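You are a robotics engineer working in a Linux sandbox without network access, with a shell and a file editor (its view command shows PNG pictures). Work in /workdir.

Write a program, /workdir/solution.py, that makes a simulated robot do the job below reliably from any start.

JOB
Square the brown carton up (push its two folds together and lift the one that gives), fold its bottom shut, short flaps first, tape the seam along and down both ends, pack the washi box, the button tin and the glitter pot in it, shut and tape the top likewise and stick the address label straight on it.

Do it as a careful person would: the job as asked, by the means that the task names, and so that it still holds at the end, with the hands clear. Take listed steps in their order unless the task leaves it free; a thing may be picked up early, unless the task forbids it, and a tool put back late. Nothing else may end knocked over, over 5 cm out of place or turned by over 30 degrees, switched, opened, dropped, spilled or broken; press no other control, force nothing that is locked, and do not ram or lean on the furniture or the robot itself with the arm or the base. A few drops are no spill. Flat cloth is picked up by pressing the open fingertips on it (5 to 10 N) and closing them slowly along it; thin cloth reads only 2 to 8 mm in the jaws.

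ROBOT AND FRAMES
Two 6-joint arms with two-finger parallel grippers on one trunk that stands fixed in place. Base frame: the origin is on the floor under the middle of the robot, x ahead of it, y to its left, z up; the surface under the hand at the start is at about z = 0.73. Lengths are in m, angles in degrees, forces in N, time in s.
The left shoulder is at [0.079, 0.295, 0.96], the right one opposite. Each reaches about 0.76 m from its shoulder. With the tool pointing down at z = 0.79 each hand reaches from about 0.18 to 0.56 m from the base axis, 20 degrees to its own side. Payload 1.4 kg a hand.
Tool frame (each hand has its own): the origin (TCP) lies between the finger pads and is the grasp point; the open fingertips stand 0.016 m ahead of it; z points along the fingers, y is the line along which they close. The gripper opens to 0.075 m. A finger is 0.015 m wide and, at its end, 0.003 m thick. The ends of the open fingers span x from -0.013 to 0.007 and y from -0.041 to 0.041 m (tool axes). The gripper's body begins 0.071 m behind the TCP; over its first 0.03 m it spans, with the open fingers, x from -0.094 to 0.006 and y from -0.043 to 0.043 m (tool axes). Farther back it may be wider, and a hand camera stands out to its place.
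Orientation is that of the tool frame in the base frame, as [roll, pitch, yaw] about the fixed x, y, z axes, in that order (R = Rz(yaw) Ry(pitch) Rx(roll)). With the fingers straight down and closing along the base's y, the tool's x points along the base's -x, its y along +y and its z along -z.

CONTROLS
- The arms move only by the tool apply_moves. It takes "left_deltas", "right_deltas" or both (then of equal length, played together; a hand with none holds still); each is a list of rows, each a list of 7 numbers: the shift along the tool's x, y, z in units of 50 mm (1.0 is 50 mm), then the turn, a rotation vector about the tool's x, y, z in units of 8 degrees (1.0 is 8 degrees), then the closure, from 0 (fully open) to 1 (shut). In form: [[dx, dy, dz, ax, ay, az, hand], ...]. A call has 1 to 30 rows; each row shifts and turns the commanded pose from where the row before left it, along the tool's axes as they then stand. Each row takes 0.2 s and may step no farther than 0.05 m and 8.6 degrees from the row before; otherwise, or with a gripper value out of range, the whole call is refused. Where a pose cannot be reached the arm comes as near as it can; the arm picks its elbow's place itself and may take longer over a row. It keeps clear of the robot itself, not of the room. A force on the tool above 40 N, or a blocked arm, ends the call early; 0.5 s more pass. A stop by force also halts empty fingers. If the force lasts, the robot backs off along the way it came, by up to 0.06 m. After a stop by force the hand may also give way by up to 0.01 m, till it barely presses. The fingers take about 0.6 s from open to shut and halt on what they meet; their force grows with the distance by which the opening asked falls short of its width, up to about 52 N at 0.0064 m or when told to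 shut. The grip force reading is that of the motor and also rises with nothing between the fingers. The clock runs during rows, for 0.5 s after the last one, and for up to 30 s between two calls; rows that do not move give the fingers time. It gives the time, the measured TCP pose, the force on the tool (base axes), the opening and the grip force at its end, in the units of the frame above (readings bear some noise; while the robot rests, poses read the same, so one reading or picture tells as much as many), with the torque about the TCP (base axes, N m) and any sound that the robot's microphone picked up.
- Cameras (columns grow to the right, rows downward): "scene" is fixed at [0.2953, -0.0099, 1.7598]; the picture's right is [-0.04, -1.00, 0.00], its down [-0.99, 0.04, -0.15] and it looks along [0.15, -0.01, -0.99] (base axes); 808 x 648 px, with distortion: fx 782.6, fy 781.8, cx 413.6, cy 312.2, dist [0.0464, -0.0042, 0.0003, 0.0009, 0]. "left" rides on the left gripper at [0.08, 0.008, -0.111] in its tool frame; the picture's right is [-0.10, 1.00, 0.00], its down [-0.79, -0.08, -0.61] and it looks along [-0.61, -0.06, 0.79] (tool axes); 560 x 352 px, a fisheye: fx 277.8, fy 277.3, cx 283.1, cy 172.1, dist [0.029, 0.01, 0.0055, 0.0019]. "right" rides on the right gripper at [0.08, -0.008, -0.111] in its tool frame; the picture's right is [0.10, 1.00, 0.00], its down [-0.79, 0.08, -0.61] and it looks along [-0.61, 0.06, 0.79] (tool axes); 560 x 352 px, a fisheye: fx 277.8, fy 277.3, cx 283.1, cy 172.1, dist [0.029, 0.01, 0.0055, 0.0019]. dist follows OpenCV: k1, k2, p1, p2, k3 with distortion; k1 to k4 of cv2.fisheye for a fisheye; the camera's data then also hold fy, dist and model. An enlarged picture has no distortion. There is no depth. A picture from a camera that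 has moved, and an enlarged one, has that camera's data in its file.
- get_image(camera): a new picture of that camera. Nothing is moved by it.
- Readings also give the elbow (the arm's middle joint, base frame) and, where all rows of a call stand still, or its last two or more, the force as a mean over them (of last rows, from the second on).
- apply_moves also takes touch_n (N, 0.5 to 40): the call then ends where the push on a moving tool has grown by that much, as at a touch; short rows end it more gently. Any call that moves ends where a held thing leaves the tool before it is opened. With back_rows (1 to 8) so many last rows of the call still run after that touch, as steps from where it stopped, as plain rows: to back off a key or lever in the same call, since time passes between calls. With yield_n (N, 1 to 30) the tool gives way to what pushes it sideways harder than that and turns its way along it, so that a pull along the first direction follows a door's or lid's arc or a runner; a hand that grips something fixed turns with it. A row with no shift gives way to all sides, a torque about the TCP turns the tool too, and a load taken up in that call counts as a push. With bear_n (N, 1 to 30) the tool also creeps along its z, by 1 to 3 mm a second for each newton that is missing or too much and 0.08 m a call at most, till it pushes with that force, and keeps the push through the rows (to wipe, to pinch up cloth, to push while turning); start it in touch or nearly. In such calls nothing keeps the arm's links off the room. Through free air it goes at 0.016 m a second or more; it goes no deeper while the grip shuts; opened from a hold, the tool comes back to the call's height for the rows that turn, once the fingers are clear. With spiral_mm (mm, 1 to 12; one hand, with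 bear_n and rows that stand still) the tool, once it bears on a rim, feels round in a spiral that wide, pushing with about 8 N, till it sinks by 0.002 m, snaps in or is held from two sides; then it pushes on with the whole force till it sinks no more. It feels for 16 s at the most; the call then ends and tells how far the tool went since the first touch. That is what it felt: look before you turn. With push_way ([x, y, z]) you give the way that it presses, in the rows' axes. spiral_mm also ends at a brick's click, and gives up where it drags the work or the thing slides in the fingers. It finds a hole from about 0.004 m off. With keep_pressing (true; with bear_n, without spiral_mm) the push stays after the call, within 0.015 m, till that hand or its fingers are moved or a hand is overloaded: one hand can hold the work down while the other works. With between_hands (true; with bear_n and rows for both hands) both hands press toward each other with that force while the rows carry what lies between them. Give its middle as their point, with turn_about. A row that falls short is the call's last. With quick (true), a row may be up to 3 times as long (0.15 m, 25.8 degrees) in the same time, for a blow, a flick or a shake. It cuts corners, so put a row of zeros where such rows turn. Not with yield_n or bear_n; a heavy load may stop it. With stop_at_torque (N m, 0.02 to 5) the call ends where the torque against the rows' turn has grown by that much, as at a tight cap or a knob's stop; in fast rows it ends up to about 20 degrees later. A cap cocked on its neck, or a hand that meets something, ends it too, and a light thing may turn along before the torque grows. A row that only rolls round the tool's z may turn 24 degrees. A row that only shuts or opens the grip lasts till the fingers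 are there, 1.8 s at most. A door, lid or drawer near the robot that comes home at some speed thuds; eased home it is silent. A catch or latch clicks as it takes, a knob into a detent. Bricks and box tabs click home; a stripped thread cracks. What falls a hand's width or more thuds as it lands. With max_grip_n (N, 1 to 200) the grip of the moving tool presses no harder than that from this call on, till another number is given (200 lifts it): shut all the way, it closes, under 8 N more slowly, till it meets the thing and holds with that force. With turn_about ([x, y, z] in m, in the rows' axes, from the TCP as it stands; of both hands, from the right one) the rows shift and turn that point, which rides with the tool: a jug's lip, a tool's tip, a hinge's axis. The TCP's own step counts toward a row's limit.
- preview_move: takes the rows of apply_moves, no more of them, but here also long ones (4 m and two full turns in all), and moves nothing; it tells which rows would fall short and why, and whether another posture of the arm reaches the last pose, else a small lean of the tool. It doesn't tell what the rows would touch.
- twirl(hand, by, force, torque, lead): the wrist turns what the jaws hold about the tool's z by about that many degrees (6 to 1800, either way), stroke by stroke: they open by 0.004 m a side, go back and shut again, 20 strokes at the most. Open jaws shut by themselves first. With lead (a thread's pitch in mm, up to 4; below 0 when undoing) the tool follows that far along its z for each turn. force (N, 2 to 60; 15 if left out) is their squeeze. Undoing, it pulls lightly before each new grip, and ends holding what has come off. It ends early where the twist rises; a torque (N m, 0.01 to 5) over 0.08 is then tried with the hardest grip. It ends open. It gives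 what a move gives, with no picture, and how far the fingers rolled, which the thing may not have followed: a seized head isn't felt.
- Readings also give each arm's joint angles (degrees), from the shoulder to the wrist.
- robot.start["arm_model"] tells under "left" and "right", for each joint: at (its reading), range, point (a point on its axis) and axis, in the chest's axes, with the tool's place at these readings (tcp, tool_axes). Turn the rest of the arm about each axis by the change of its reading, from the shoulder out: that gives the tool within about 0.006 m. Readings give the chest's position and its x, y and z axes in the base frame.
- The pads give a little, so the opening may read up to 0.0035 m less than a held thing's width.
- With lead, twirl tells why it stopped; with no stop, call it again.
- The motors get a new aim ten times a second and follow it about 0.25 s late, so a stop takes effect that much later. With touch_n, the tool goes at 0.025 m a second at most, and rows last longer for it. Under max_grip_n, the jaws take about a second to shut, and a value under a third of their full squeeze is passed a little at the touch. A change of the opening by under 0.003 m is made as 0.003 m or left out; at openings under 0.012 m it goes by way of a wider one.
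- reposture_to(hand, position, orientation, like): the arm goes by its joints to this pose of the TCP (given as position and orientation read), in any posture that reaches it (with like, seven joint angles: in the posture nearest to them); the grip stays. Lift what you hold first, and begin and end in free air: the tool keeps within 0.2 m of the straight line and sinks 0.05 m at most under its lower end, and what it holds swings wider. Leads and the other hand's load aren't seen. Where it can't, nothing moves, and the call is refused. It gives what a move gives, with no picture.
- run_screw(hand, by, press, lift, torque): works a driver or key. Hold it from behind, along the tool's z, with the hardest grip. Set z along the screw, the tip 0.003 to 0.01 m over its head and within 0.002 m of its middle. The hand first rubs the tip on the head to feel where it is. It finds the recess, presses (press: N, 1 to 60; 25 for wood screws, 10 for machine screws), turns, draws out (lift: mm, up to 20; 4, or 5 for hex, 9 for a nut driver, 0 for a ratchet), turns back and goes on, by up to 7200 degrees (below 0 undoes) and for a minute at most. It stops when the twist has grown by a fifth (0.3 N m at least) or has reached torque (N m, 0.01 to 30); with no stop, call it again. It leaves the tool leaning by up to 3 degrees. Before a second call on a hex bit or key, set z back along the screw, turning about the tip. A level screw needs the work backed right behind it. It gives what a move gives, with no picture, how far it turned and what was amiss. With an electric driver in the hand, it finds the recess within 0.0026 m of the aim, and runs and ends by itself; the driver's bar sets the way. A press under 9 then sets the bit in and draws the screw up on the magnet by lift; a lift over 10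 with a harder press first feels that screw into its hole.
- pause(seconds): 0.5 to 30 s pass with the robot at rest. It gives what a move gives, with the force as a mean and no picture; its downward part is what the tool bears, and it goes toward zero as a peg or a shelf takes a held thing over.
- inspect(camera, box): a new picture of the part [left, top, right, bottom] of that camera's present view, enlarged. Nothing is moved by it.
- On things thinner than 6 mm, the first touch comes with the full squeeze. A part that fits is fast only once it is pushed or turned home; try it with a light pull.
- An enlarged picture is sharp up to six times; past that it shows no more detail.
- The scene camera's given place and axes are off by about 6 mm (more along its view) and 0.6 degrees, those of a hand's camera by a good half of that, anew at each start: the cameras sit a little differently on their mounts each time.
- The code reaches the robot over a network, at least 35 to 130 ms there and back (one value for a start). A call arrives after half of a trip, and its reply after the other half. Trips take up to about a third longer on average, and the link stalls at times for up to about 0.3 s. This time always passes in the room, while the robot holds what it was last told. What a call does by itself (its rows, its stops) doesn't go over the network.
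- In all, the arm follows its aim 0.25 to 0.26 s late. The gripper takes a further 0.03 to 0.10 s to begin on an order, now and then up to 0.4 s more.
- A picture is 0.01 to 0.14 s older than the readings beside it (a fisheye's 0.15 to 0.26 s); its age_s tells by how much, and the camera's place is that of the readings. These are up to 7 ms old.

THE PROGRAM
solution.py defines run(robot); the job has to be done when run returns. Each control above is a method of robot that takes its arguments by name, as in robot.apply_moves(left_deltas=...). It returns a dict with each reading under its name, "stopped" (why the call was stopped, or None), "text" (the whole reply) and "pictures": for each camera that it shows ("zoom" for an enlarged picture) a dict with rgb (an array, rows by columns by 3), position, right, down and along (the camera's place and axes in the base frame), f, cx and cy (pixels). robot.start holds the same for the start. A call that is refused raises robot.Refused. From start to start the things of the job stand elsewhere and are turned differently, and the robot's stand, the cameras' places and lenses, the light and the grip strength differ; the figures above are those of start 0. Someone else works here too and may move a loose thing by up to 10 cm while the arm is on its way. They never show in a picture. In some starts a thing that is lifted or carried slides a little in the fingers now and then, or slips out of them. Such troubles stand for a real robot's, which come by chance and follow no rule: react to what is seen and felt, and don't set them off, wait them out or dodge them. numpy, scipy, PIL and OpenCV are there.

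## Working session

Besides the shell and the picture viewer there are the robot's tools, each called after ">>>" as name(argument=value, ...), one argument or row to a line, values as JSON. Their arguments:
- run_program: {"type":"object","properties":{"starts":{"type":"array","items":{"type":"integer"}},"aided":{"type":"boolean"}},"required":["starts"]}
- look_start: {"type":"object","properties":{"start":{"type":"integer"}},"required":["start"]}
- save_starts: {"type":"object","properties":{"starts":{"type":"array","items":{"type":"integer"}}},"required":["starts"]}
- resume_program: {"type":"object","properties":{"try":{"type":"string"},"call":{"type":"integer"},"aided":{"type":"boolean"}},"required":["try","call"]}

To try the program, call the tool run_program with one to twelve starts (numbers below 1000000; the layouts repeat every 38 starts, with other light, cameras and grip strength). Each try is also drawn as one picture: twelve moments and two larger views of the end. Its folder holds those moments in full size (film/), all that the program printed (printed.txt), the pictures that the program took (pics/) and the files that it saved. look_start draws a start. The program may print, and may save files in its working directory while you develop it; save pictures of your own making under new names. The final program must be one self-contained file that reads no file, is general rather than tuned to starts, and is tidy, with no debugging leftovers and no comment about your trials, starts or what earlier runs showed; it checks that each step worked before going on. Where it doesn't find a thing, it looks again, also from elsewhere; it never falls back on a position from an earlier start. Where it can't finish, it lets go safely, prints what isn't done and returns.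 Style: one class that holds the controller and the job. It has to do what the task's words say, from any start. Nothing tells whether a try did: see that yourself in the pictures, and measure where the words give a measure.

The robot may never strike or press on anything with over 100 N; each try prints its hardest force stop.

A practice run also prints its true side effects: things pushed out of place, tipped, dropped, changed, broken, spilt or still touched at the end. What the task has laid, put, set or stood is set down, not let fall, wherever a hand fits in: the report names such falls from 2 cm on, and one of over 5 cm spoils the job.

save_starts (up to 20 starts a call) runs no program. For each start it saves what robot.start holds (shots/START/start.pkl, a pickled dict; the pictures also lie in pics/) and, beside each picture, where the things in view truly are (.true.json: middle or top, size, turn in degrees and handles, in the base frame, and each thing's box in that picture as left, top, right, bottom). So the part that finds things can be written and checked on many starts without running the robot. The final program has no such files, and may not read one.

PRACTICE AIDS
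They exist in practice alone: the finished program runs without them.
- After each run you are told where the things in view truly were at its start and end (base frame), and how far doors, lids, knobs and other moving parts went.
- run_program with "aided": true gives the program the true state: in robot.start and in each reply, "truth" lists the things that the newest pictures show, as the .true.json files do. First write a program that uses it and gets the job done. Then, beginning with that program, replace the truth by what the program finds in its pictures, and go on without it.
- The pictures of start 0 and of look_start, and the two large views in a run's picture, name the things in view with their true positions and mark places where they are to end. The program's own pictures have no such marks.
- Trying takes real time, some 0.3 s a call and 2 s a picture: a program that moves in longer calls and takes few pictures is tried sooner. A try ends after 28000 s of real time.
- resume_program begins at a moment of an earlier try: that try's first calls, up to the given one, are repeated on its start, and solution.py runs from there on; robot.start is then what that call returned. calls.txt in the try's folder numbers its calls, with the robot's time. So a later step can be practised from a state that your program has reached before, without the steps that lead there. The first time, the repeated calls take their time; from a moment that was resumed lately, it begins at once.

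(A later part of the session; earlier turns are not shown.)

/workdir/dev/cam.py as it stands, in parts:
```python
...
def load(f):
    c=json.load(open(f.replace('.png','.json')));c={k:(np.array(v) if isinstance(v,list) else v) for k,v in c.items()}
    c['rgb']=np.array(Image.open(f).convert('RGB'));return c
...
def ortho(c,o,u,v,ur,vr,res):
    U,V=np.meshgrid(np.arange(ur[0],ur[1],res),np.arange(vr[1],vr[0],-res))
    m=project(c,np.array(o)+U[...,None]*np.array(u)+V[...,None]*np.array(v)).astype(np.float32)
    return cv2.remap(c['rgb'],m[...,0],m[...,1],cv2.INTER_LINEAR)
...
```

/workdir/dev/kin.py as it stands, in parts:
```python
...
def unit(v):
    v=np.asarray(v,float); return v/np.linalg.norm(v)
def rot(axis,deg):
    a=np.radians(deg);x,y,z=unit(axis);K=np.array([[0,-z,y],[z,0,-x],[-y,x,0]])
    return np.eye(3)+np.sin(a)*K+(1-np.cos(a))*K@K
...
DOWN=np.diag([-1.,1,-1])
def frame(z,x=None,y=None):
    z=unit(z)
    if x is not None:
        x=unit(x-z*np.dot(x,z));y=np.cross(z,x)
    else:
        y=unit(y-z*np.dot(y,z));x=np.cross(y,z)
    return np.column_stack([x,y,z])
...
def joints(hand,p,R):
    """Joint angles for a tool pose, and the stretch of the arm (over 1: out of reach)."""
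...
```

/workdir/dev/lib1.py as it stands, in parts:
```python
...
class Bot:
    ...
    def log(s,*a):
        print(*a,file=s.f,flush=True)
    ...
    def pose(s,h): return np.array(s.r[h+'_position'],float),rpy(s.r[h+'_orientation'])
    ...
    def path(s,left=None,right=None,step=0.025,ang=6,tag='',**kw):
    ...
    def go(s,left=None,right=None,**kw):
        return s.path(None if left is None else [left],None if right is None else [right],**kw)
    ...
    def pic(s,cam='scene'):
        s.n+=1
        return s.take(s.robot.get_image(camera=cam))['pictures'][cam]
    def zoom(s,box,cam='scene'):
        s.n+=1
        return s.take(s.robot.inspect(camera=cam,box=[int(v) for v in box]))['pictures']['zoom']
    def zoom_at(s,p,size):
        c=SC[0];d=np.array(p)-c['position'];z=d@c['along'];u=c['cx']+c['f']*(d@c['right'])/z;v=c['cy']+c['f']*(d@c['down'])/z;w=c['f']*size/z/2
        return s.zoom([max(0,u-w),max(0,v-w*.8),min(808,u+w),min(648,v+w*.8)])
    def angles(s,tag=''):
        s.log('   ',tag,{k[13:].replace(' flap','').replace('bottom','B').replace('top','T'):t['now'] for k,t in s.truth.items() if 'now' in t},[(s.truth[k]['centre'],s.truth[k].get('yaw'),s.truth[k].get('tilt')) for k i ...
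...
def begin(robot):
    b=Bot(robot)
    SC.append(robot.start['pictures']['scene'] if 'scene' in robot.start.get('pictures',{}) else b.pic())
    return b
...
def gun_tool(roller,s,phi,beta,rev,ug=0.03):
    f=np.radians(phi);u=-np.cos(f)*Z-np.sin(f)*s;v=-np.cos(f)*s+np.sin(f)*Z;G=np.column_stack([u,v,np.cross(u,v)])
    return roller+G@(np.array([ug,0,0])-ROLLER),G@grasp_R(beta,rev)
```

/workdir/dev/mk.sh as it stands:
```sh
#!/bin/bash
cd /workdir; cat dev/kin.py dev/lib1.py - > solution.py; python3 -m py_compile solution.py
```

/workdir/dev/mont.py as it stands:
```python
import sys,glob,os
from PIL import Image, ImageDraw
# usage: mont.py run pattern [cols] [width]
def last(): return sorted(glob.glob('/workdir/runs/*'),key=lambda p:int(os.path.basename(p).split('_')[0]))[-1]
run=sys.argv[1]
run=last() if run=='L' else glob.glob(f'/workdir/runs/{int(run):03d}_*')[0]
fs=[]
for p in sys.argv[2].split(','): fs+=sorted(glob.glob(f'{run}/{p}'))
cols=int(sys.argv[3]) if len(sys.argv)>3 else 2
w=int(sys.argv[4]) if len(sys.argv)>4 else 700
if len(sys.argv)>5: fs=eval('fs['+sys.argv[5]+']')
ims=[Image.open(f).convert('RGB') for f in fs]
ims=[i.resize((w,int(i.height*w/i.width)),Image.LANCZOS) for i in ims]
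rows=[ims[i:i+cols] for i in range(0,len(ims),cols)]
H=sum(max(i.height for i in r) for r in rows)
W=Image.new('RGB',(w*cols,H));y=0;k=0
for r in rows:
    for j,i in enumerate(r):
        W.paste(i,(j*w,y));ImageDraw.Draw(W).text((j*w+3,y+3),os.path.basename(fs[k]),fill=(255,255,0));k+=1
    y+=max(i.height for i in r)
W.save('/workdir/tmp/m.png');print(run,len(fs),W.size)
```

```bash
cd /workdir; dev/lg 60 300 | grep -v '^left\|chest'; python3 dev/mont.py L 'pics/0*.png' 3 560 3:
```

```text
runs/007_start33
  1 5.4  l p [0.3019 0.2997 0.999 ] e [ 2. -0. -1.] [0.5 0.  0.3] F [1.4, -1.0, -1.3] o 0.075 q [0, 3, 97, 80, 90, 1] 
  1 5.4  r p [ 0.4145 -0.5099  0.8123] e [-5.  1. -0.] [ 0.4  1.4 -1. ] F [0.6, 0.6, 2.0] o 0.053 q [-35, 25, 117, 8, 72, -28] 
  3 7.1  r p [ 0.4559 -0.51    0.7545] e [-4.  2. -1.] [0.3 0.3 0.7] F [-3.3, 2.8, 0.5] o 0.053 q [-32, 39, 111, -1, 72, -27] 
  5 8.2  r p [ 0.4588 -0.5121  0.756 ] e [-1. -0.  1.] [-0.2 -0.1  0.5] F [-1.7, 0.6, 2.5] o 0.022 q [-32, 40, 111, -1, 73, -27] 
     {'left B': 0.0, 'front B': 0.0, 'left wall': 2.0, 'back B': 0.0, 'left T': 0.0, 'back wall': 178.0, 'front T': 0.0, 'back T': 0.0, 'right B': -0.0, 'right wall': 2.0, 'right T': -0.0} [([0.482, -0.089, 0.732], -76.0, 0), ([0.52, -0.495, 0.76], -1.0, 1)]
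  7 10.3  r p [ 0.4515 -0.5106  0.846 ] e [-8.  1. -9.] [ 0.1  2.2 -0. ] F [0.7, -0.1, -7.1] o 0.0218 q [-32, 27, 105, 19, 74, -26] 
     {'left B': 0.0, 'front B': 0.0, 'left wall': 2.0, 'back B': 0.0, 'left T': 0.0, 'back wall': 178.0, 'front T': 0.0, 'back T': 0.0, 'right B': -0.0, 'right wall': 2.0, 'right T': -0.0} [([0.482, -0.089, 0.732], -76.0, 0), ([0.51, -0.494, 0.844], -2.0, 4)]
clock: 13.0
right_position: [0.4492, -0.5091, 0.8451]
right_orientation: [179.5, 32.2, 178.7]
right_contact_force: [-0.1, -0.2, -6.6]
right_mean force: [0.0, -0.41, -7.15]
right_moment: [-0.08, 0.29, 0.07]
right_opening: 0.0218
right_gripper_force: 53.4
right_joint angles: [-31.8, 27.3, 0.0, 104.9, 19.6, 73.9, -26.5]
right_elbow: [0.1799, -0.3738, 1.1949]
  9 15.2  r p [ 0.4036 -0.4113  0.9953] e [ -6.   0. -10.] [0.  2.2 0.7] F [-0.3, -0.1, -6.3] o 0.0218 q [-21, 0, 104, 45, 79, -18] 
(array([-13.0722,  24.4124,  92.111 ,  40.9434,  35.6995,  93.1054]), np.float64(0.7753551688638942))
 10 19.8  r p [ 0.5095 -0.244   1.0016] e [ -5.  -4. -19.] [-3.6  3.8 -0.6] F [5.9, -3.0, -4.8] o 0.0218 q [-13, 25, 92, 44, 40, 92] 
     {'left B': 0.0, 'front B': 0.0, 'left wall': 2.0, 'back B': 0.0, 'left T': 0.0, 'back wall': 178.0, 'front T': 0.0, 'back T': 0.0, 'right B': -0.0, 'right wall': 2.0, 'right T': -0.0} [([0.482, -0.089, 0.732], -76.0, 0), ([0.542, -0.263, 0.951], -24.0, 88)]
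/workdir/runs/007_start33 6 (1680, 801)
```

View /workdir/tmp/m.png

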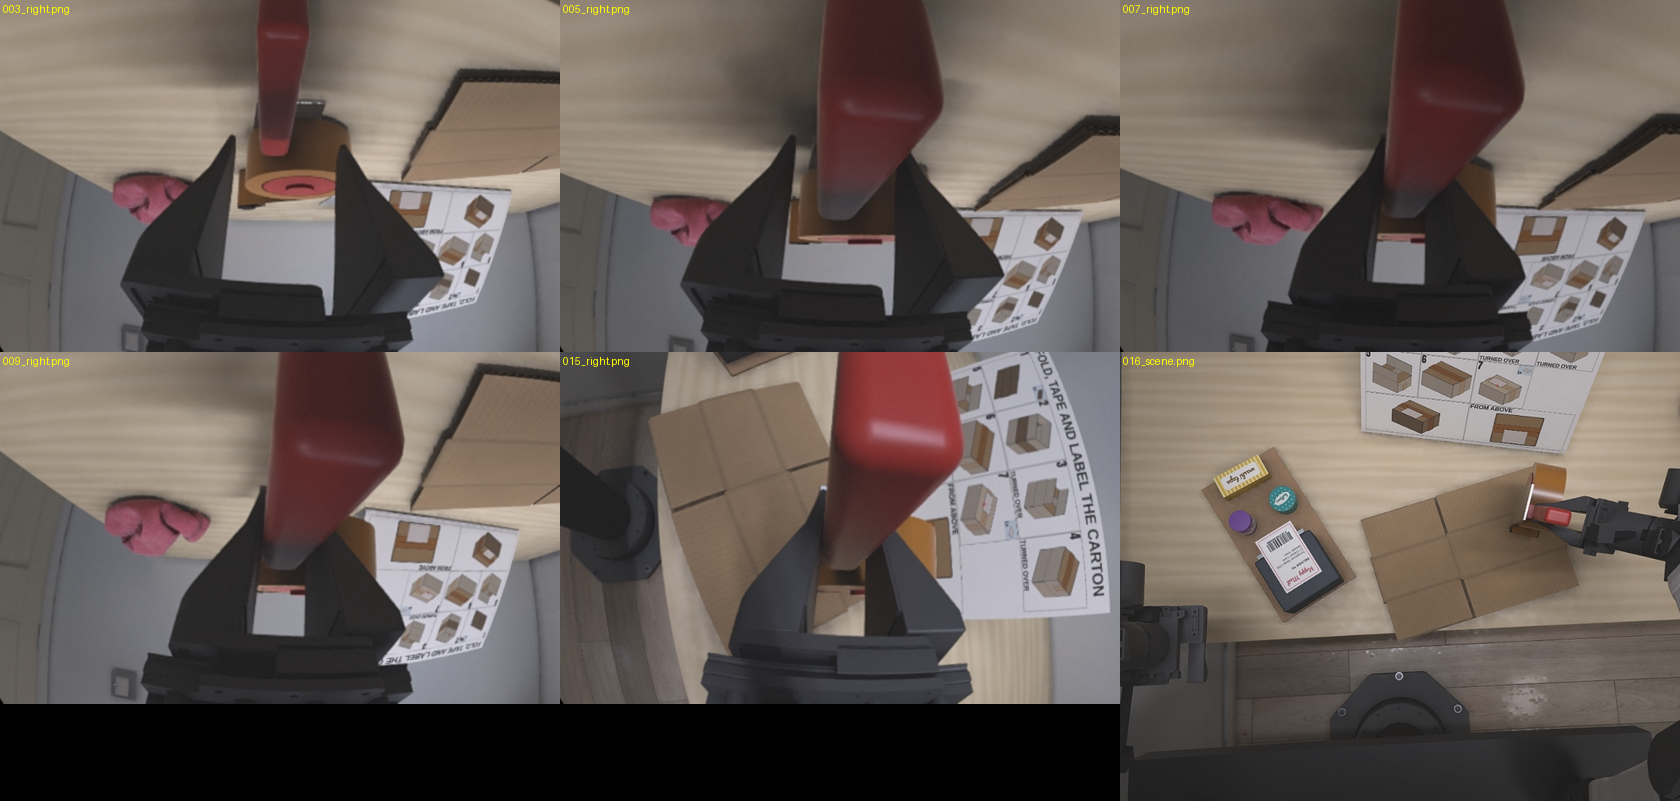

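```bash
cd /workdir; cat >> dev/lib1.py <<'E'
def look(hand,cam,target,off=25,roll=0):
    cam=np.array(cam,float);d=unit(np.array(target)-cam)
    R=frame(d,x=-Z if abs(d[2])<0.98 else -X)@rot(Z,roll)@rot(Y,off)
    return cam-R@[0.08,0.008 if hand=='left' else -0.008,-0.111],R
def zoom_hand(b,hand,p,size):
    pp,R=b.pose(hand);m=1 if hand=='left' else -1
    d=R.T@(np.array(p)-pp)-[0.08,0.008*m,-0.111]
    x,y,z=d@[-0.1*m,1,0],d@[-0.79,-0.08*m,-0.61],d@[-0.61,-0.06*m,0.79]
    r=np.hypot(x,y);t=np.arctan2(r,z);u,v=283+278*t*x/r,172+278*t*y/r;w=278*size/np.linalg.norm(d)/2
    return b.zoom([max(0,u-w),max(0,v-w*.63),min(560,u+w),min(352,v+w*.63)],hand)
E
dev/mk.sh <<'E'
def run(robot):
    b=begin(robot)
    s=rot(Z,165)@X
    c=np.array([0.55,-0.25,0.82])
    b.cmd['right']=gun_tool(c,s,20,35,0)
    L=look('left',[0.42,0.05,0.88],[0.53,-0.25,0.77]);b.log(joints('left',*L))
    b.go(left=L,right=gun_tool(c-0.02*Z,s,10,35,0))
    v=lambda:(zoom_hand(b,'left',[0.53,-0.25,0.78],0.3),b.angles())
    v()
    for i in range(4):
        c=c-0.015*Z
        b.go(right=gun_tool(c-0.02*Z,s,10,35,0),step=0.005)
    v()
    for i in range(3):
        c=c+0.03*s
        b.go(right=gun_tool(c-0.02*Z,s,10,35,0),step=0.005)
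        v()
    b.go(right=gun_tool(c+0.05*Z,s,10,35,0),step=0.005)
    v()
E
```

```text
(no output)
```

>>> resume_program(
  try="007_start33",
  call=13,
  aided=true,
)

```text
start 33: the program ran to its end; ended at 39 s after 15 calls; force stops 0; side effects: swap gun is still touched; picture: runs/008_start33/film.png
truly, at the start (base frame, m): brown carton middle [0.482, -0.089, 0.732], turned -76.0 degrees; washi box middle [0.673, 0.277, 0.75], turned 117.0 degrees; brown carton inside top [0.441, -0.099, 0.813], turned -76.0 degrees; button tin middle [0.622, 0.196, 0.752], turned 130.0 degrees; glitter pot middle [0.577, 0.274, 0.761], turned 120.0 degrees; address label middle [0.498, 0.177, 0.811], turned 120.0 degrees; label feeder middle [0.476, 0.164, 0.773], turned 120.0 degrees; brown carton left bottom flap middle [0.392, -0.081, 0.738], turned to 0.0 degrees (shut 90.0, open 0.0); card mat middle [0.561, 0.213, 0.733], turned 120.0 degrees; brown carton front bottom flap middle [0.396, -0.111, 0.732], turned to 0.0 degrees (shut 90.0, open 0.0); brown carton left wall middle [0.474, -0.06, 0.738], turned to 2.0 degrees (shut 90.0, open 0.0); brown carton back bottom flap middle [0.435, -0.266, 0.741], turned to 0.0 degrees (shut 90.0, open 0.0); brown carton left top flap middle [0.556, -0.039, 0.738], turned to 0.0 degrees (shut 90.0, open 0.0); brown carton back wall middle [0.521, -0.244, 0.741], turned to 178.0 degrees (shut 90.0, open 0.0); brown carton front top flap middle [0.568, -0.067, 0.732], turned to 0.0 degrees (shut 90.0, open 0.0)
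truly, at the end (base frame, m): brown carton middle [0.482, -0.089, 0.732], turned -76.0 degrees; washi box middle [0.673, 0.277, 0.75], turned 117.0 degrees; brown carton inside top [0.441, -0.099, 0.813], turned -76.0 degrees; button tin middle [0.622, 0.196, 0.752], turned 130.0 degrees; glitter pot middle [0.577, 0.274, 0.761], turned 120.0 degrees; address label middle [0.498, 0.177, 0.811], turned 120.0 degrees; red tape gun middle [0.484, -0.243, 0.947], turned -19.0 degrees; brown carton left wall middle [0.474, -0.06, 0.738], turned to 2.0 degrees (shut 90.0, open 0.0); brown carton left bottom flap middle [0.392, -0.081, 0.738], turned to 0.0 degrees (shut 90.0, open 0.0); brown carton front bottom flap middle [0.396, -0.111, 0.732], turned to 0.0 degrees (shut 90.0, open 0.0); brown carton left top flap middle [0.556, -0.039, 0.738], turned to 0.0 degrees (shut 90.0, open 0.0); brown carton front top flap middle [0.568, -0.067, 0.732], turned to 0.0 degrees (shut 90.0, open 0.0); brown carton back wall middle [0.521, -0.244, 0.741], turned to 178.0 degrees (shut 90.0, open 0.0); brown carton back bottom flap middle [0.435, -0.266, 0.741], turned to 0.3 degrees (shut 90.0, open 0.0); brown carton back top flap middle [0.608, -0.222, 0.741], turned to 0.0 degrees (shut 90.0, open 0.0); label feeder middle [0.476, 0.164, 0.773], turned 120.0 degrees
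truly, parts that move: brown carton left bottom flap turns from 90 (shut) to 0 (open) degrees: 0 at the start, 0 to 0 on the way, 0 at the end; brown carton front bottom flap turns from 90 (shut) to 0 (open) degrees: 0 at the start, 0 to 0 on the way, 0 at the end; brown carton left wall turns from 90 (shut) to 0 (open) degrees: 2 at the start, 2 to 2 on the way, 2 at the end; brown carton back bottom flap turns from 90 (shut) to 0 (open) degrees: 0 at the start, 0 to 0.3 on the way, 0.3 at the end; brown carton left top flap turns from 90 (shut) to 0 (open) degrees: 0 at the start, 0 to 0 on the way, 0 at the end; brown carton back wall turns from 90 (shut) to 0 (open) degrees: 178 at the start, 178 to 178 on the way, 178 at the end; brown carton front top flap turns from 90 (shut) to 0 (open) degrees: 0 at the start, 0 to 0 on the way, 0 at the end; brown carton back top flap turns from 90 (shut) to 0 (open) degrees: 0 at the start, 0 to 0 on the way, 0 at the end
```

```bash
cd /workdir; dev/lg 60 300 | sed 's/{.*}//'; python3 dev/mont.py L 'pics/0*zoom.png' 3 560
```

```text
runs/008_start33
(array([ 38.7986,  40.4192,  86.1914,  11.8121,  68.2097, -22.7063]), np.float64(0.8069171886494851))
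  1 24.3  l p [ 0.453  -0.0782  0.8647] e [-6.  2.  4.] [0.5 0.9 0.9] F [-4.3, 3.8, 0.0] o 0.075 q [39, 39, 87, 13, 69, -22] 
  1 24.3  r p [ 0.5481 -0.2543  0.9915] e [ -1.  -5. -12.] [-3.5  2.1 -1.1] F [-5.9, 2.9, -5.0] o 0.0218 q [-13, 38, 73, 57, 39, 94] 
      [([0.482, -0.089, 0.732], -76.0, 0), ([0.571, -0.269, 0.936], -31.0, 88)]
  3 25.6  r p [ 0.5456 -0.2535  0.9778] e [ -3.  -4. -11.] [-3.2  3.1 -1. ] F [0.1, 0.8, -2.2] o 0.0218 q [-13, 39, 76, 55, 39, 94] 
  4 26.8  r p [ 0.5467 -0.2532  0.9627] e [ -2.  -4. -11.] [-3.2  3.  -1. ] F [0.5, 0.1, -1.9] o 0.0218 q [-13, 40, 78, 52, 39, 94] 
  5 28.0  r p [ 0.5467 -0.2514  0.9547] e [-2. -2. -4.] [-1.8  2.2 -0.7] F [0.5, 0.4, 0.9] o 0.0218 q [-13, 40, 79, 49, 38, 94] 
  6 29.2  r p [ 0.5476 -0.2473  0.9535] e [-1.  2. 10.] [ 1.3  0.5 -0. ] F [-1.6, -0.4, 7.3] o 0.0218 q [-13, 41, 81, 46, 34, 94] 
      [([0.482, -0.089, 0.736], -76.0, 2), ([0.573, -0.258, 0.9], 6.0, 93)]
  8 31.1  r p [ 0.522  -0.2404  0.9542] e [ 2.  1. 10.] [ 2.2 -1.5  0.3] F [4.9, -2.4, 4.0] o 0.0218 q [-13, 35, 92, 39, 33, 94] 
      [([0.482, -0.089, 0.736], -76.0, 2), ([0.549, -0.251, 0.902], 10.0, 95)]
 10 33.0  r p [ 0.4943 -0.2328  0.9543] e [ 4.  1. 10.] [ 2.4 -1.9  0.5] F [4.9, -3.3, 4.5] o 0.0218 q [-13, 29, 101, 35, 33, 94] 
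      [([0.482, -0.089, 0.736], -76.0, 2), ([0.522, -0.243, 0.903], 11.0, 95)]
 12 34.9  r p [ 0.4648 -0.2254  0.9553] e [ 3.  1. 11.] [ 2.4 -1.9  0.5] F [3.5, -2.4, 3.5] o 0.0218 q [-13, 23, 110, 32, 32, 94] 
      [([0.482, -0.089, 0.736], -76.0, 2), ([0.493, -0.235, 0.903], 11.0, 95)]
 14 38.4  r p [ 0.4616 -0.229   1.0031] e [ -0.  -3. -11.] [-1.7  2.1 -0.6] F [0.3, -0.6, -6.8] o 0.0218 q [-13, 18, 102, 48, 38, 94] 
      [([0.482, -0.089, 0.732], -76.0, 0), ([0.484, -0.243, 0.947], -19.0, 90)]
/workdir/runs/008_start33 6 (1680, 1120)
```

View /workdir/tmp/m.png

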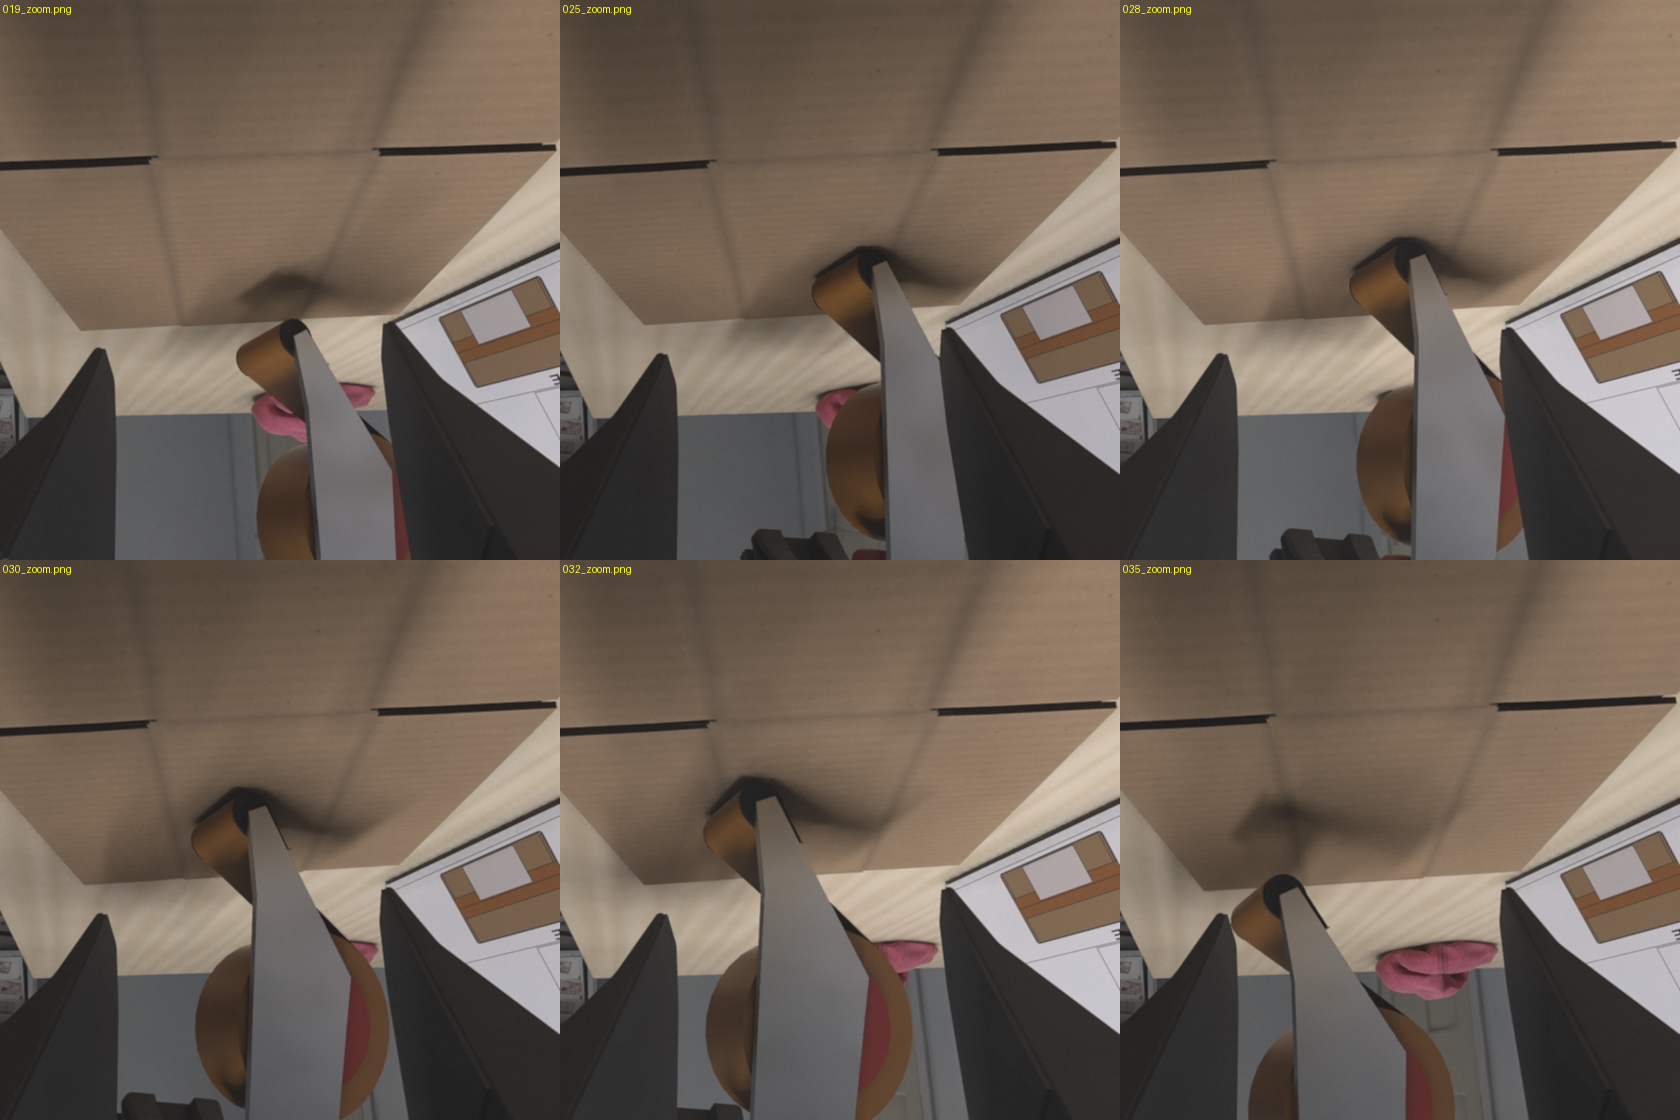

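```bash
cd /workdir; dev/mk.sh <<'E'
def run(robot):
    b=begin(robot)
    s=rot(Z,165)@X
    c=np.array([0.55,-0.25,0.82])
    b.cmd['right']=gun_tool(c,s,20,35,0)
    L=look('left',[0.40,0.12,0.9],[0.48,-0.2,0.77]);b.log(joints('left',*L))
    b.go(left=L,right=([0.45,-0.35,1.02],rot(Y,-55)@DOWN))
    s=rot(Z,45)@X
    c=np.array([0.46,-0.27,0.82]);phi=-35
    b.log(joints('right',*gun_tool(c,s,phi,35,0)))
    b.go(right=gun_tool(c+0.05*Z,s,phi,35,0))
    v=lambda:(zoom_hand(b,'left',c+0.02*Z,0.25),b.angles())
    for i in range(4):
        c=c-0.02*Z
        b.go(right=gun_tool(c,s,phi,35,0),step=0.005)
    v()
    for i in range(3):
        c=c+0.025*s-0.008*Z
        b.go(right=gun_tool(c,s,phi,35,0),step=0.005)
        v()
    b.zoom_at(c,0.4)
    b.go(right=gun_tool(c+0.08*Z,s,phi,35,0),step=0.005)
    v()
E
```

```text
(no output)
```

>>> resume_program(
  try="007_start33",
  call=13,
  aided=true,
)

```text
start 33: the program ran to its end; ended at 47 s after 16 calls; force stops 0; side effects: swap gun is still touched; picture: runs/009_start33/film.png
truly, at the start (base frame, m): brown carton middle [0.482, -0.089, 0.732], turned -76.0 degrees; washi box middle [0.673, 0.277, 0.75], turned 117.0 degrees; brown carton inside top [0.441, -0.099, 0.813], turned -76.0 degrees; button tin middle [0.622, 0.196, 0.752], turned 130.0 degrees; glitter pot middle [0.577, 0.274, 0.761], turned 120.0 degrees; address label middle [0.498, 0.177, 0.811], turned 120.0 degrees; label feeder middle [0.476, 0.164, 0.773], turned 120.0 degrees; brown carton left bottom flap middle [0.392, -0.081, 0.738], turned to 0.0 degrees (shut 90.0, open 0.0); card mat middle [0.561, 0.213, 0.733], turned 120.0 degrees; brown carton front bottom flap middle [0.396, -0.111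, 0.732], turned to 0.0 degrees (shut 90.0, open 0.0); brown carton left wall middle [0.474, -0.06, 0.738], turned to 2.0 degrees (shut 90.0, open 0.0); brown carton back bottom flap middle [0.435, -0.266, 0.741], turned to 0.0 degrees (shut 90.0, open 0.0); brown carton left top flap middle [0.556, -0.039, 0.738], turned to 0.0 degrees (shut 90.0, open 0.0); brown carton back wall middle [0.521, -0.244, 0.741], turned to 178.0 degrees (shut 90.0, open 0.0); brown carton front top flap middle [0.568, -0.067, 0.732], turned to 0.0 degrees (shut 90.0, open 0.0)
truly, at the end (base frame, m): brown carton middle [0.482, -0.089, 0.732], turned -76.0 degrees; washi box middle [0.673, 0.277, 0.75], turned 117.0 degrees; brown carton inside top [0.441, -0.099, 0.813], turned -76.0 degrees; button tin middle [0.622, 0.196, 0.752], turned 130.0 degrees; glitter pot middle [0.577, 0.274, 0.761], turned 120.0 degrees; address label middle [0.498, 0.177, 0.811], turned 120.0 degrees; red tape gun middle [0.423, -0.292, 0.869], turned 50.0 degrees; brown carton left wall middle [0.474, -0.06, 0.738], turned to 2.0 degrees (shut 90.0, open 0.0); brown carton left bottom flap middle [0.392, -0.081, 0.738], turned to 0.0 degrees (shut 90.0, open 0.0); brown carton front bottom flap middle [0.396, -0.111, 0.732], turned to 0.0 degrees (shut 90.0, open 0.0); brown carton left top flap middle [0.556, -0.039, 0.738], turned to 0.0 degrees (shut 90.0, open 0.0); brown carton back bottom flap middle [0.435, -0.266, 0.741], turned to 0.4 degrees (shut 90.0, open 0.0); label feeder middle [0.476, 0.164, 0.773], turned 120.0 degrees; brown carton front top flap middle [0.568, -0.067, 0.732], turned to 0.0 degrees (shut 90.0, open 0.0); brown carton back wall middle [0.521, -0.244, 0.741], turned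 to 178.0 degrees (shut 90.0, open 0.0); brown carton back top flap middle [0.608, -0.222, 0.741], turned to 0.0 degrees (shut 90.0, open 0.0)
truly, parts that move: brown carton left bottom flap turns from 90 (shut) to 0 (open) degrees: 0 at the start, 0 to 0 on the way, 0 at the end; brown carton front bottom flap turns from 90 (shut) to 0 (open) degrees: 0 at the start, 0 to 0 on the way, 0 at the end; brown carton left wall turns from 90 (shut) to 0 (open) degrees: 2 at the start, 2 to 2 on the way, 2 at the end; brown carton back bottom flap turns from 90 (shut) to 0 (open) degrees: 0 at the start, 0 to 0.4 on the way, 0.4 at the end; brown carton left top flap turns from 90 (shut) to 0 (open) degrees: 0 at the start, 0 to 0 on the way, 0 at the end; brown carton back wall turns from 90 (shut) to 0 (open) degrees: 178 at the start, 178 to 178 on the way, 178 at the end; brown carton front top flap turns from 90 (shut) to 0 (open) degrees: 0 at the start, 0 to 0 on the way, 0 at the end; brown carton back top flap turns from 90 (shut) to 0 (open) degrees: 0 at the start, 0 to 0 on the way, 0 at the end
```

```bash
cd /workdir; dev/lg 60 300 | sed 's/{.*}//'; python3 dev/mont.py L 'pics/0*zoom.png' 3 500
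```

```text
runs/009_start33
(array([ 33.9599,  28.1501, 100.6503,  16.0188,  62.5777, -33.1578]), np.float64(0.7262097782886646))
  1 24.9  l p [ 0.4187 -0.0089  0.8761] e [-6.  3.  2.] [0.5 1.  0.8] F [-4.2, 3.3, -0.4] o 0.075 q [34, 27, 101, 17, 63, -32] 
  1 24.9  r p [ 0.4327 -0.3464  1.0004] e [-17.   4. -20.] [ 1.7  6.6 -1.1] F [5.2, -1.3, -2.0] o 0.0218 q [-10, -10, 120, 22, 82, -5] 
(array([   6.7253,  -30.743 ,  166.6984,  -14.4209,  116.0585, -124.3902]), np.float64(0.23502454786115998))
  2 29.9  r p [ 0.3569 -0.3667  0.9976] e [ -2.   5. -18.] [ 5.5  3.8 -2.1] F [2.3, 1.4, -2.2] o 0.0218 q [8, -36, 154, 9, 115, -117]  right hand out of reach, approached as far as the arm can:row 22 (row 22: joint 6 at its end (1 is at the shoulder); short by 0.004 m and 6.0 degrees)
  3 33.3  r p [ 0.3553 -0.3605  0.9284] e [ -3.  11. -17.] [ 4.4  4.3 -1.4] F [-0.4, -1.7, -0.8] o 0.0218 q [10, -24, 167, -15, 117, -117] 
  4 34.7  r p [ 0.3563 -0.3588  0.9077] e [ -2.  12. -17.] [ 4.2  4.5 -1.4] F [-0.3, -0.5, -1.2] o 0.0218 q [10, -16, 170, -25, 117, -117] 
  5 36.2  r p [ 0.3597 -0.3572  0.895 ] e [  1.  14. -10.] [ 5.2  1.9 -2. ] F [0.5, -0.4, 1.3] o 0.0218 q [11, -7, 172, -39, 118, -115] 
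  6 37.6  r p [ 0.3643 -0.3569  0.8856] e [ 6. 14.  0.] [ 6.  -1.6 -2.8] F [-0.2, -0.9, 3.4] o 0.0218 q [12, 4, 173, -54, 119, -114] 
      [([0.482, -0.089, 0.736], -76.0, 2), ([0.381, -0.336, 0.827], 46.0, 87)]
  8 39.5  r p [ 0.3841 -0.3412  0.8847] e [ 8. 12.  8.] [ 4.9 -3.  -3.1] F [-0.8, -2.7, 3.4] o 0.0218 q [16, 11, 168, -56, 124, -113] 
      [([0.482, -0.089, 0.736], -76.0, 2), ([0.402, -0.323, 0.827], 44.0, 88)]
 10 41.4  r p [ 0.4031 -0.3247  0.884 ] e [ 9. 11. 15.] [ 5.  -4.4 -3.5] F [-4.4, -2.9, 6.3] o 0.0218 q [19, 16, 163, -55, 127, -111] 
      [([0.482, -0.089, 0.736], -76.0, 2), ([0.423, -0.307, 0.827], 42.0, 89)]
 12 43.3  r p [ 0.4224 -0.3105  0.8841] e [11.  8. 23.] [ 3.9 -5.8 -4.6] F [-5.2, -3.0, 11.1] o 0.0218 q [21, 20, 157, -54, 131, -110] 
      [([0.482, -0.089, 0.736], -76.0, 2), ([0.444, -0.295, 0.828], 39.0, 91)]
 15 47.3  r p [ 0.4128 -0.3126  0.9328] e [ 1.  6. -8.] [ 4.4  1.8 -2.6] F [0.4, 0.7, -7.5] o 0.0218 q [20, -4, 154, -20, 126, -109] 
      [([0.482, -0.089, 0.732], -76.0, 0), ([0.423, -0.292, 0.869], 50.0, 84)]
/workdir/runs/009_start33 6 (1500, 1000)
```

View /workdir/tmp/m.png

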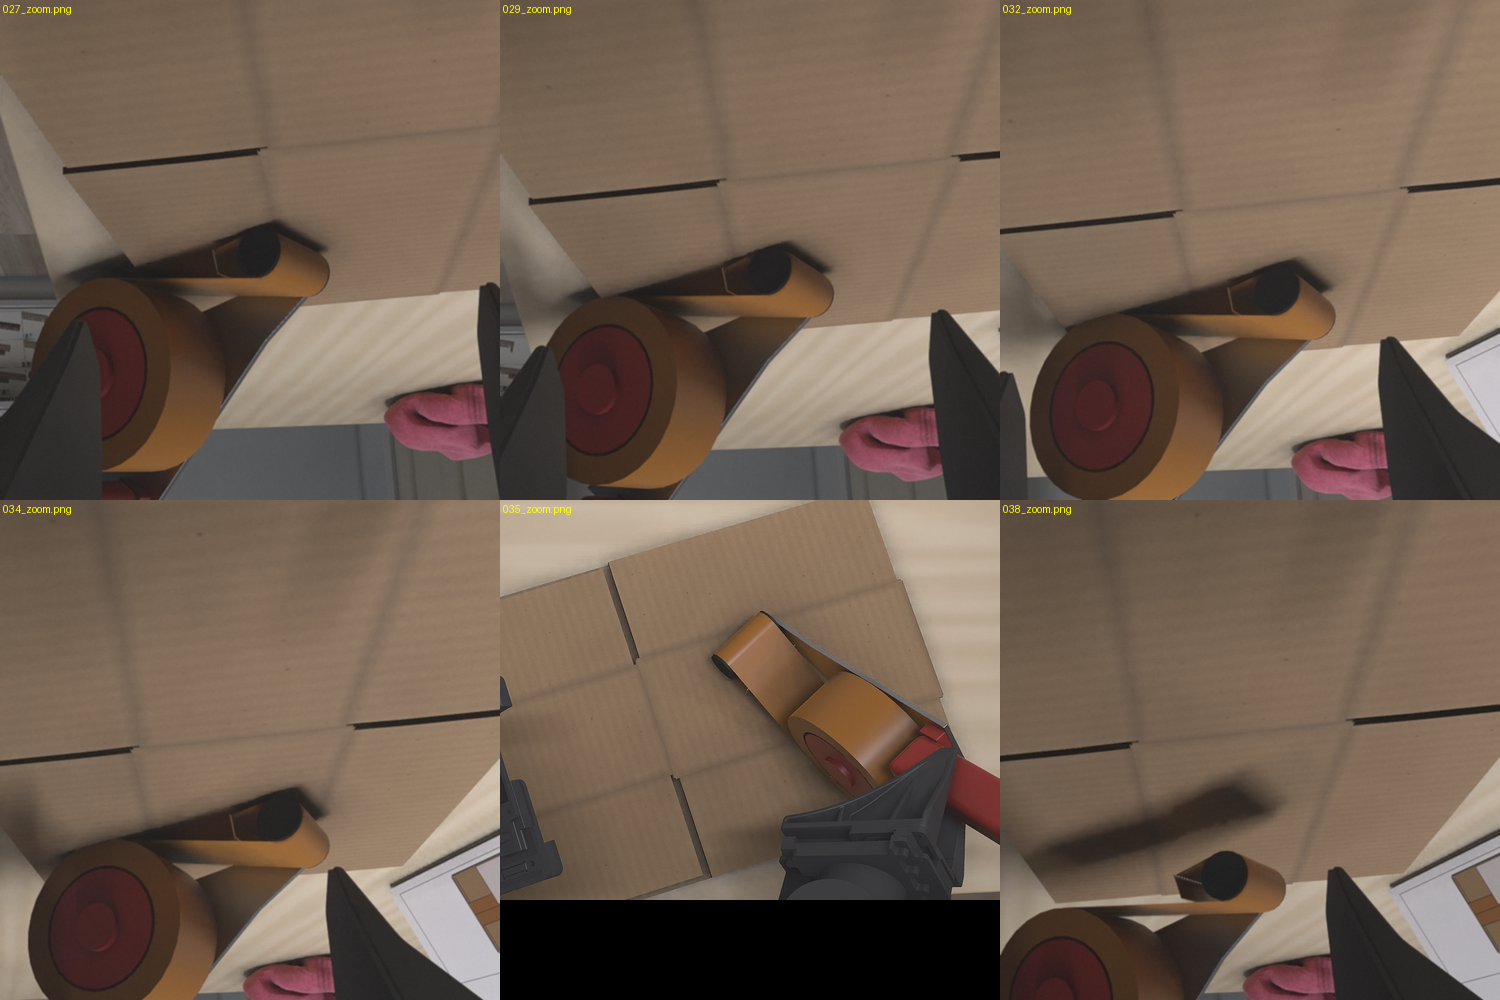

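```bash
cd /workdir; python3 - <<'E'
import sys;sys.path.insert(0,'dev')
from cam import *
ur=(-0.5,0.8);vr=(0.15,0.95);res=0.0033
ims=[]
for s in range(38):
    c=load(f'shots/{s}/pics/000_scene.png')
    im=ortho(c,[0,0,0.73],[0,-1,0],[1,0,0],ur,vr,res)
    im=np.clip(im*(130/np.median(im[im>0])),0,255).astype(np.uint8)
    for u in(0,0.3):
        x=int((u-ur[0])/res);im[:,x]=im[:,x]//2+[0,120,120]
    for v in(0.3,0.5,0.7):
        y=int((vr[1]-v)/res);im[y]=im[y]//2+[0,120,120]
    cv2.putText(im,str(s),(3,18),0,0.6,(255,0,0),2);ims.append(im)
ims+=[ims[0]*0]*2
Image.fromarray(np.vstack([np.hstack(ims[i*5:i*5+5]) for i in range(8)])).save('tmp/m.png')
E
```

```text
(no output)
```

View /workdir/tmp/m.png

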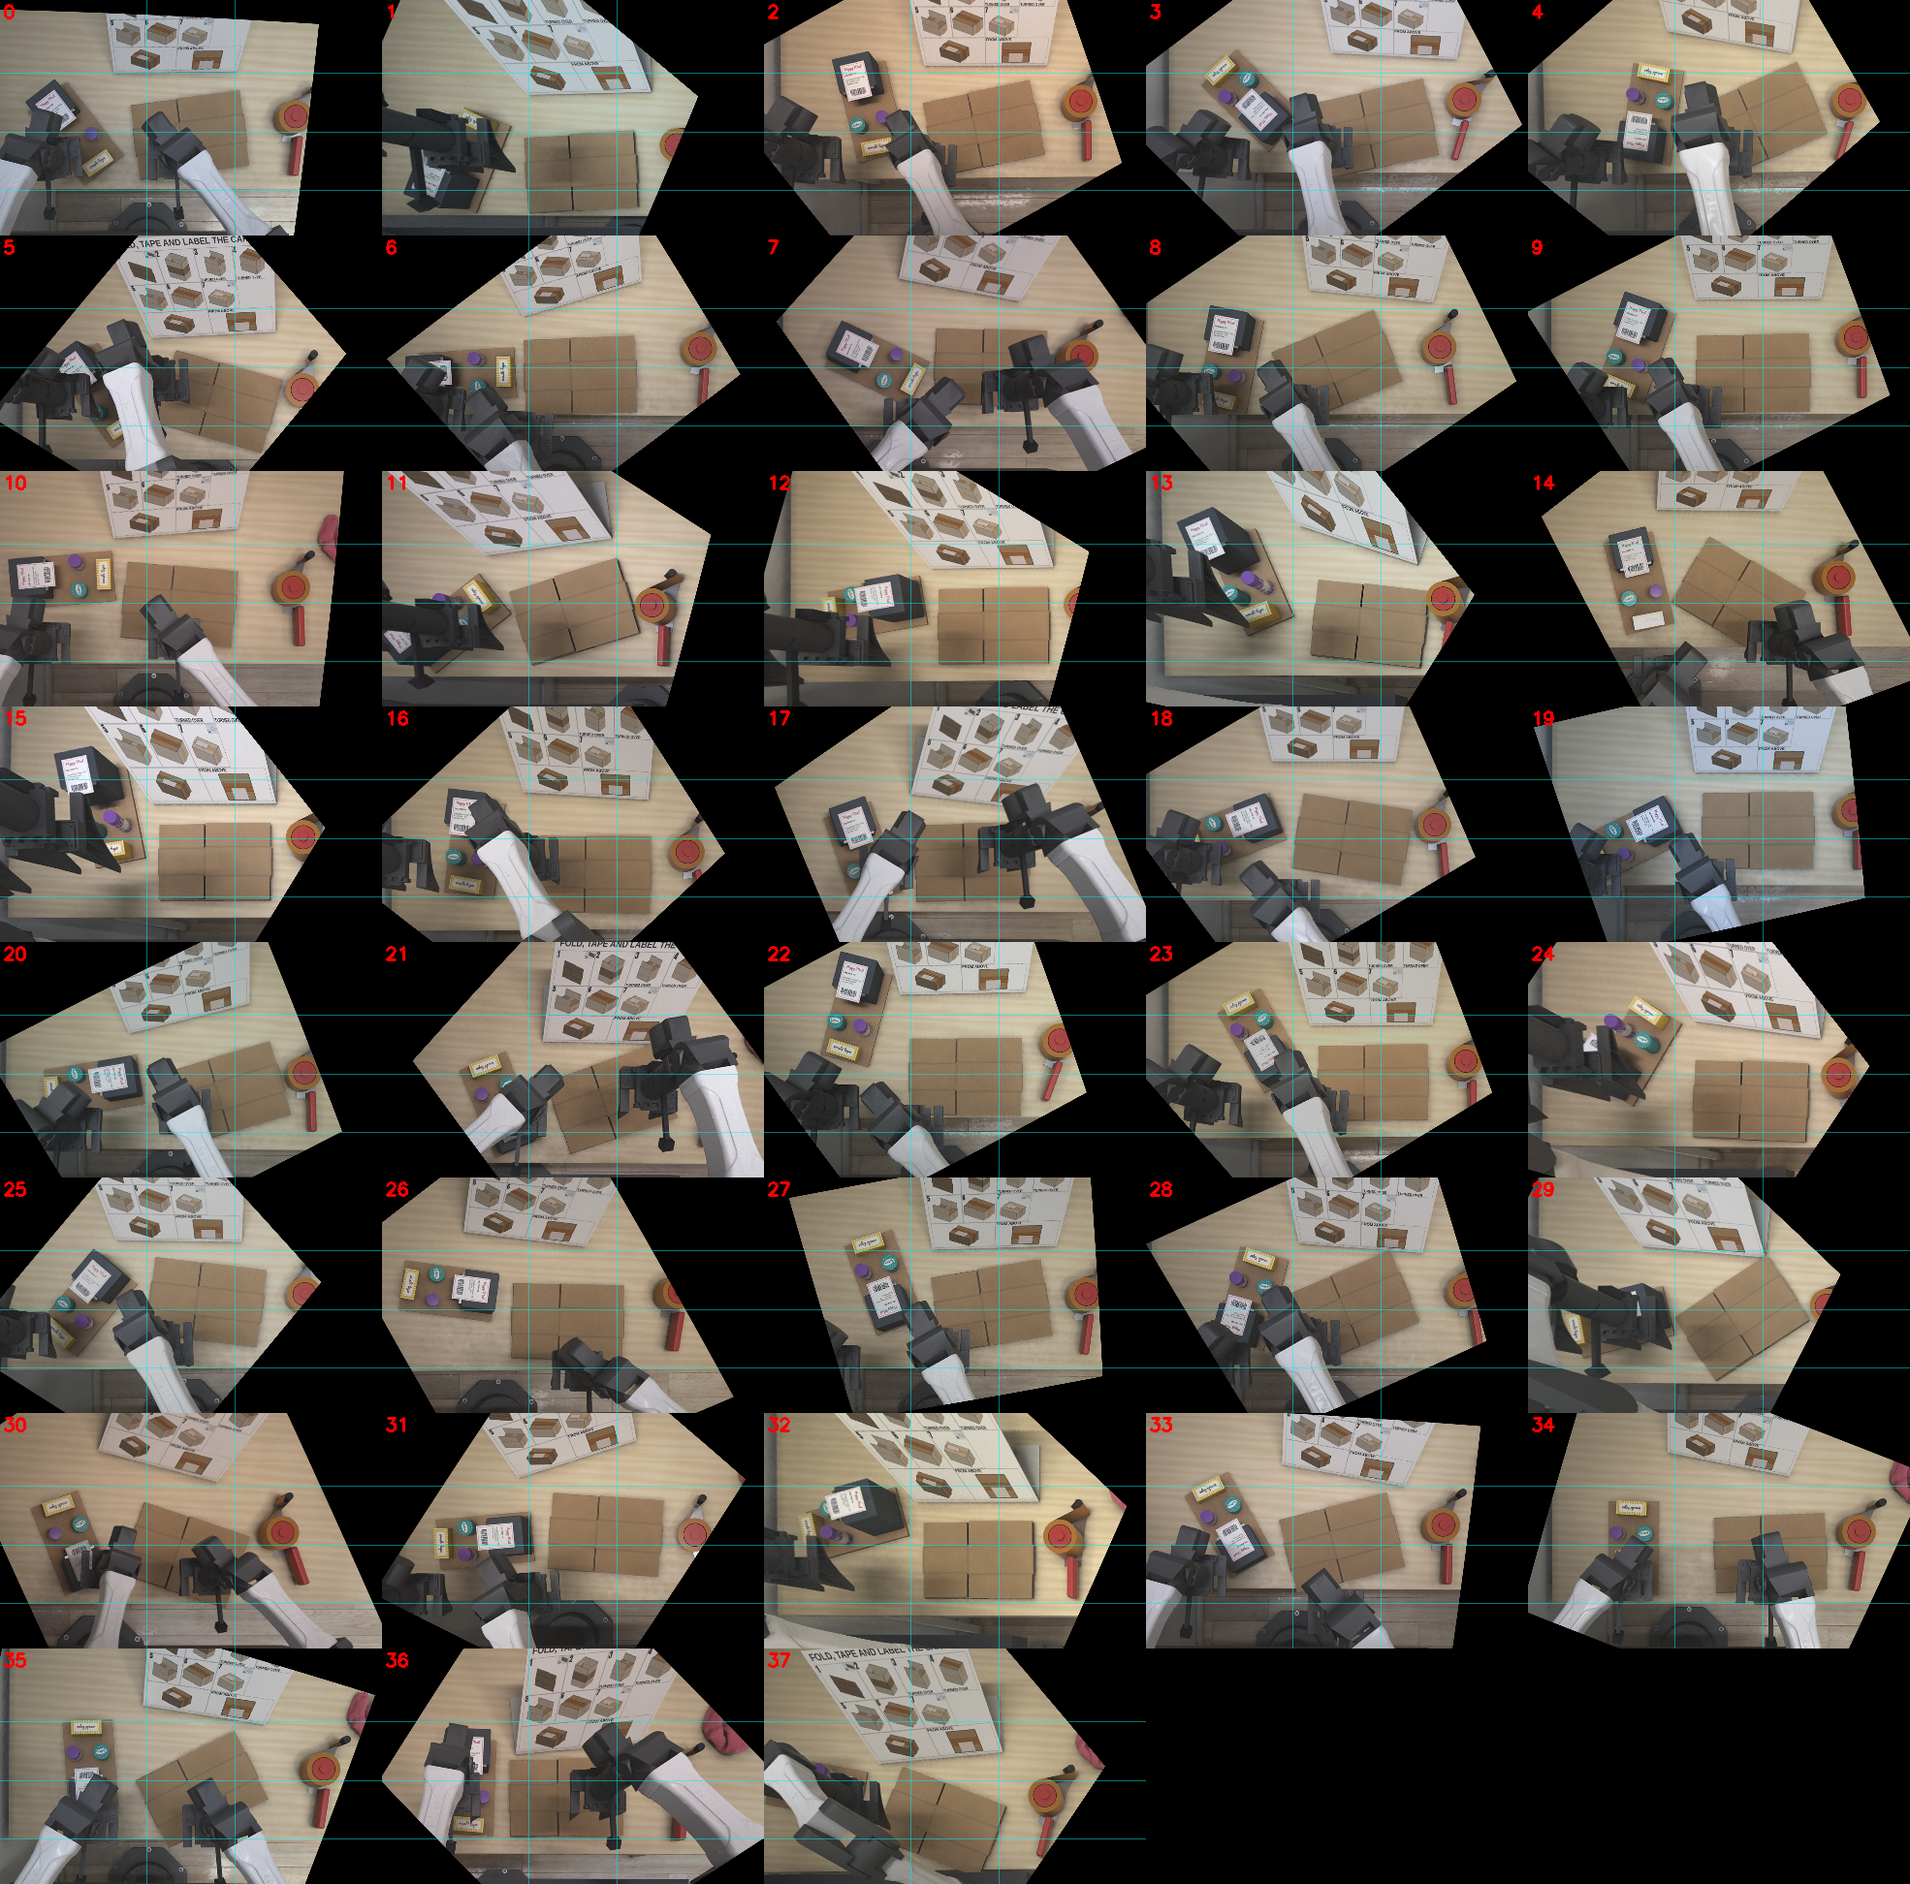

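```bash
cd /workdir; cat >> dev/lib1.py <<'E'
def tip(p,R,g=1): return (np.array(p,float)-0.016*R[:,2],R,g)
E
dev/mk.sh <<'E'
def run(robot):
    b=begin(robot)
    c=np.array([0.434,-0.145,0.73])
    RL=rot(X,-50)@DOWN;RR=rot(X,35)@DOWN
    lf=c+[0,0.11,0];hinge=c+[0,-0.11,0.003];rf=c+[0,-0.27,0]
    b.log(joints('left',*tip(lf,RL)[:2]),joints('right',*tip(rf,RR)[:2]))
    b.go(left=tip(lf+[0,0.025,0.12],RL),right=tip(rf+[0,-0.025,0.12],RR))
    b.go(left=tip(lf+[0,0.02,0.02],RL),right=tip(rf+[0,-0.02,0.02],RR))
    b.go(left=tip(lf+[0,0.02,-0.004],RL),right=tip(rf+[0,-0.02,-0.004],RR),step=0.005)
    b.pic();b.angles()
    b.go(left=tip(lf+[0,-0.005,-0.004],RL),right=tip(rf+[0,0.005,-0.004],RR),step=0.005)
    b.angles()
    b.pic('left');b.pic('right');b.angles()
    for a,r in((3,0.145),(8,0.145),(15,0.145),(25,0.145),(40,0.145),(60,0.14),(80,0.14),(95,0.14),(110,0.14)):
        b.go(right=tip(hinge+r*np.array([0,-np.cos(np.radians(a)),np.sin(np.radians(a))]),RR),step=0.005)
        b.angles(a)
        if a in(25,60,110): b.pic()
    b.go(right=tip(hinge+[0,-0.12,0.2],RR),step=0.01)
    b.pic();b.angles()
    robot.pause(seconds=10);b.pic();b.angles()
E
```

```text
(no output)
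```

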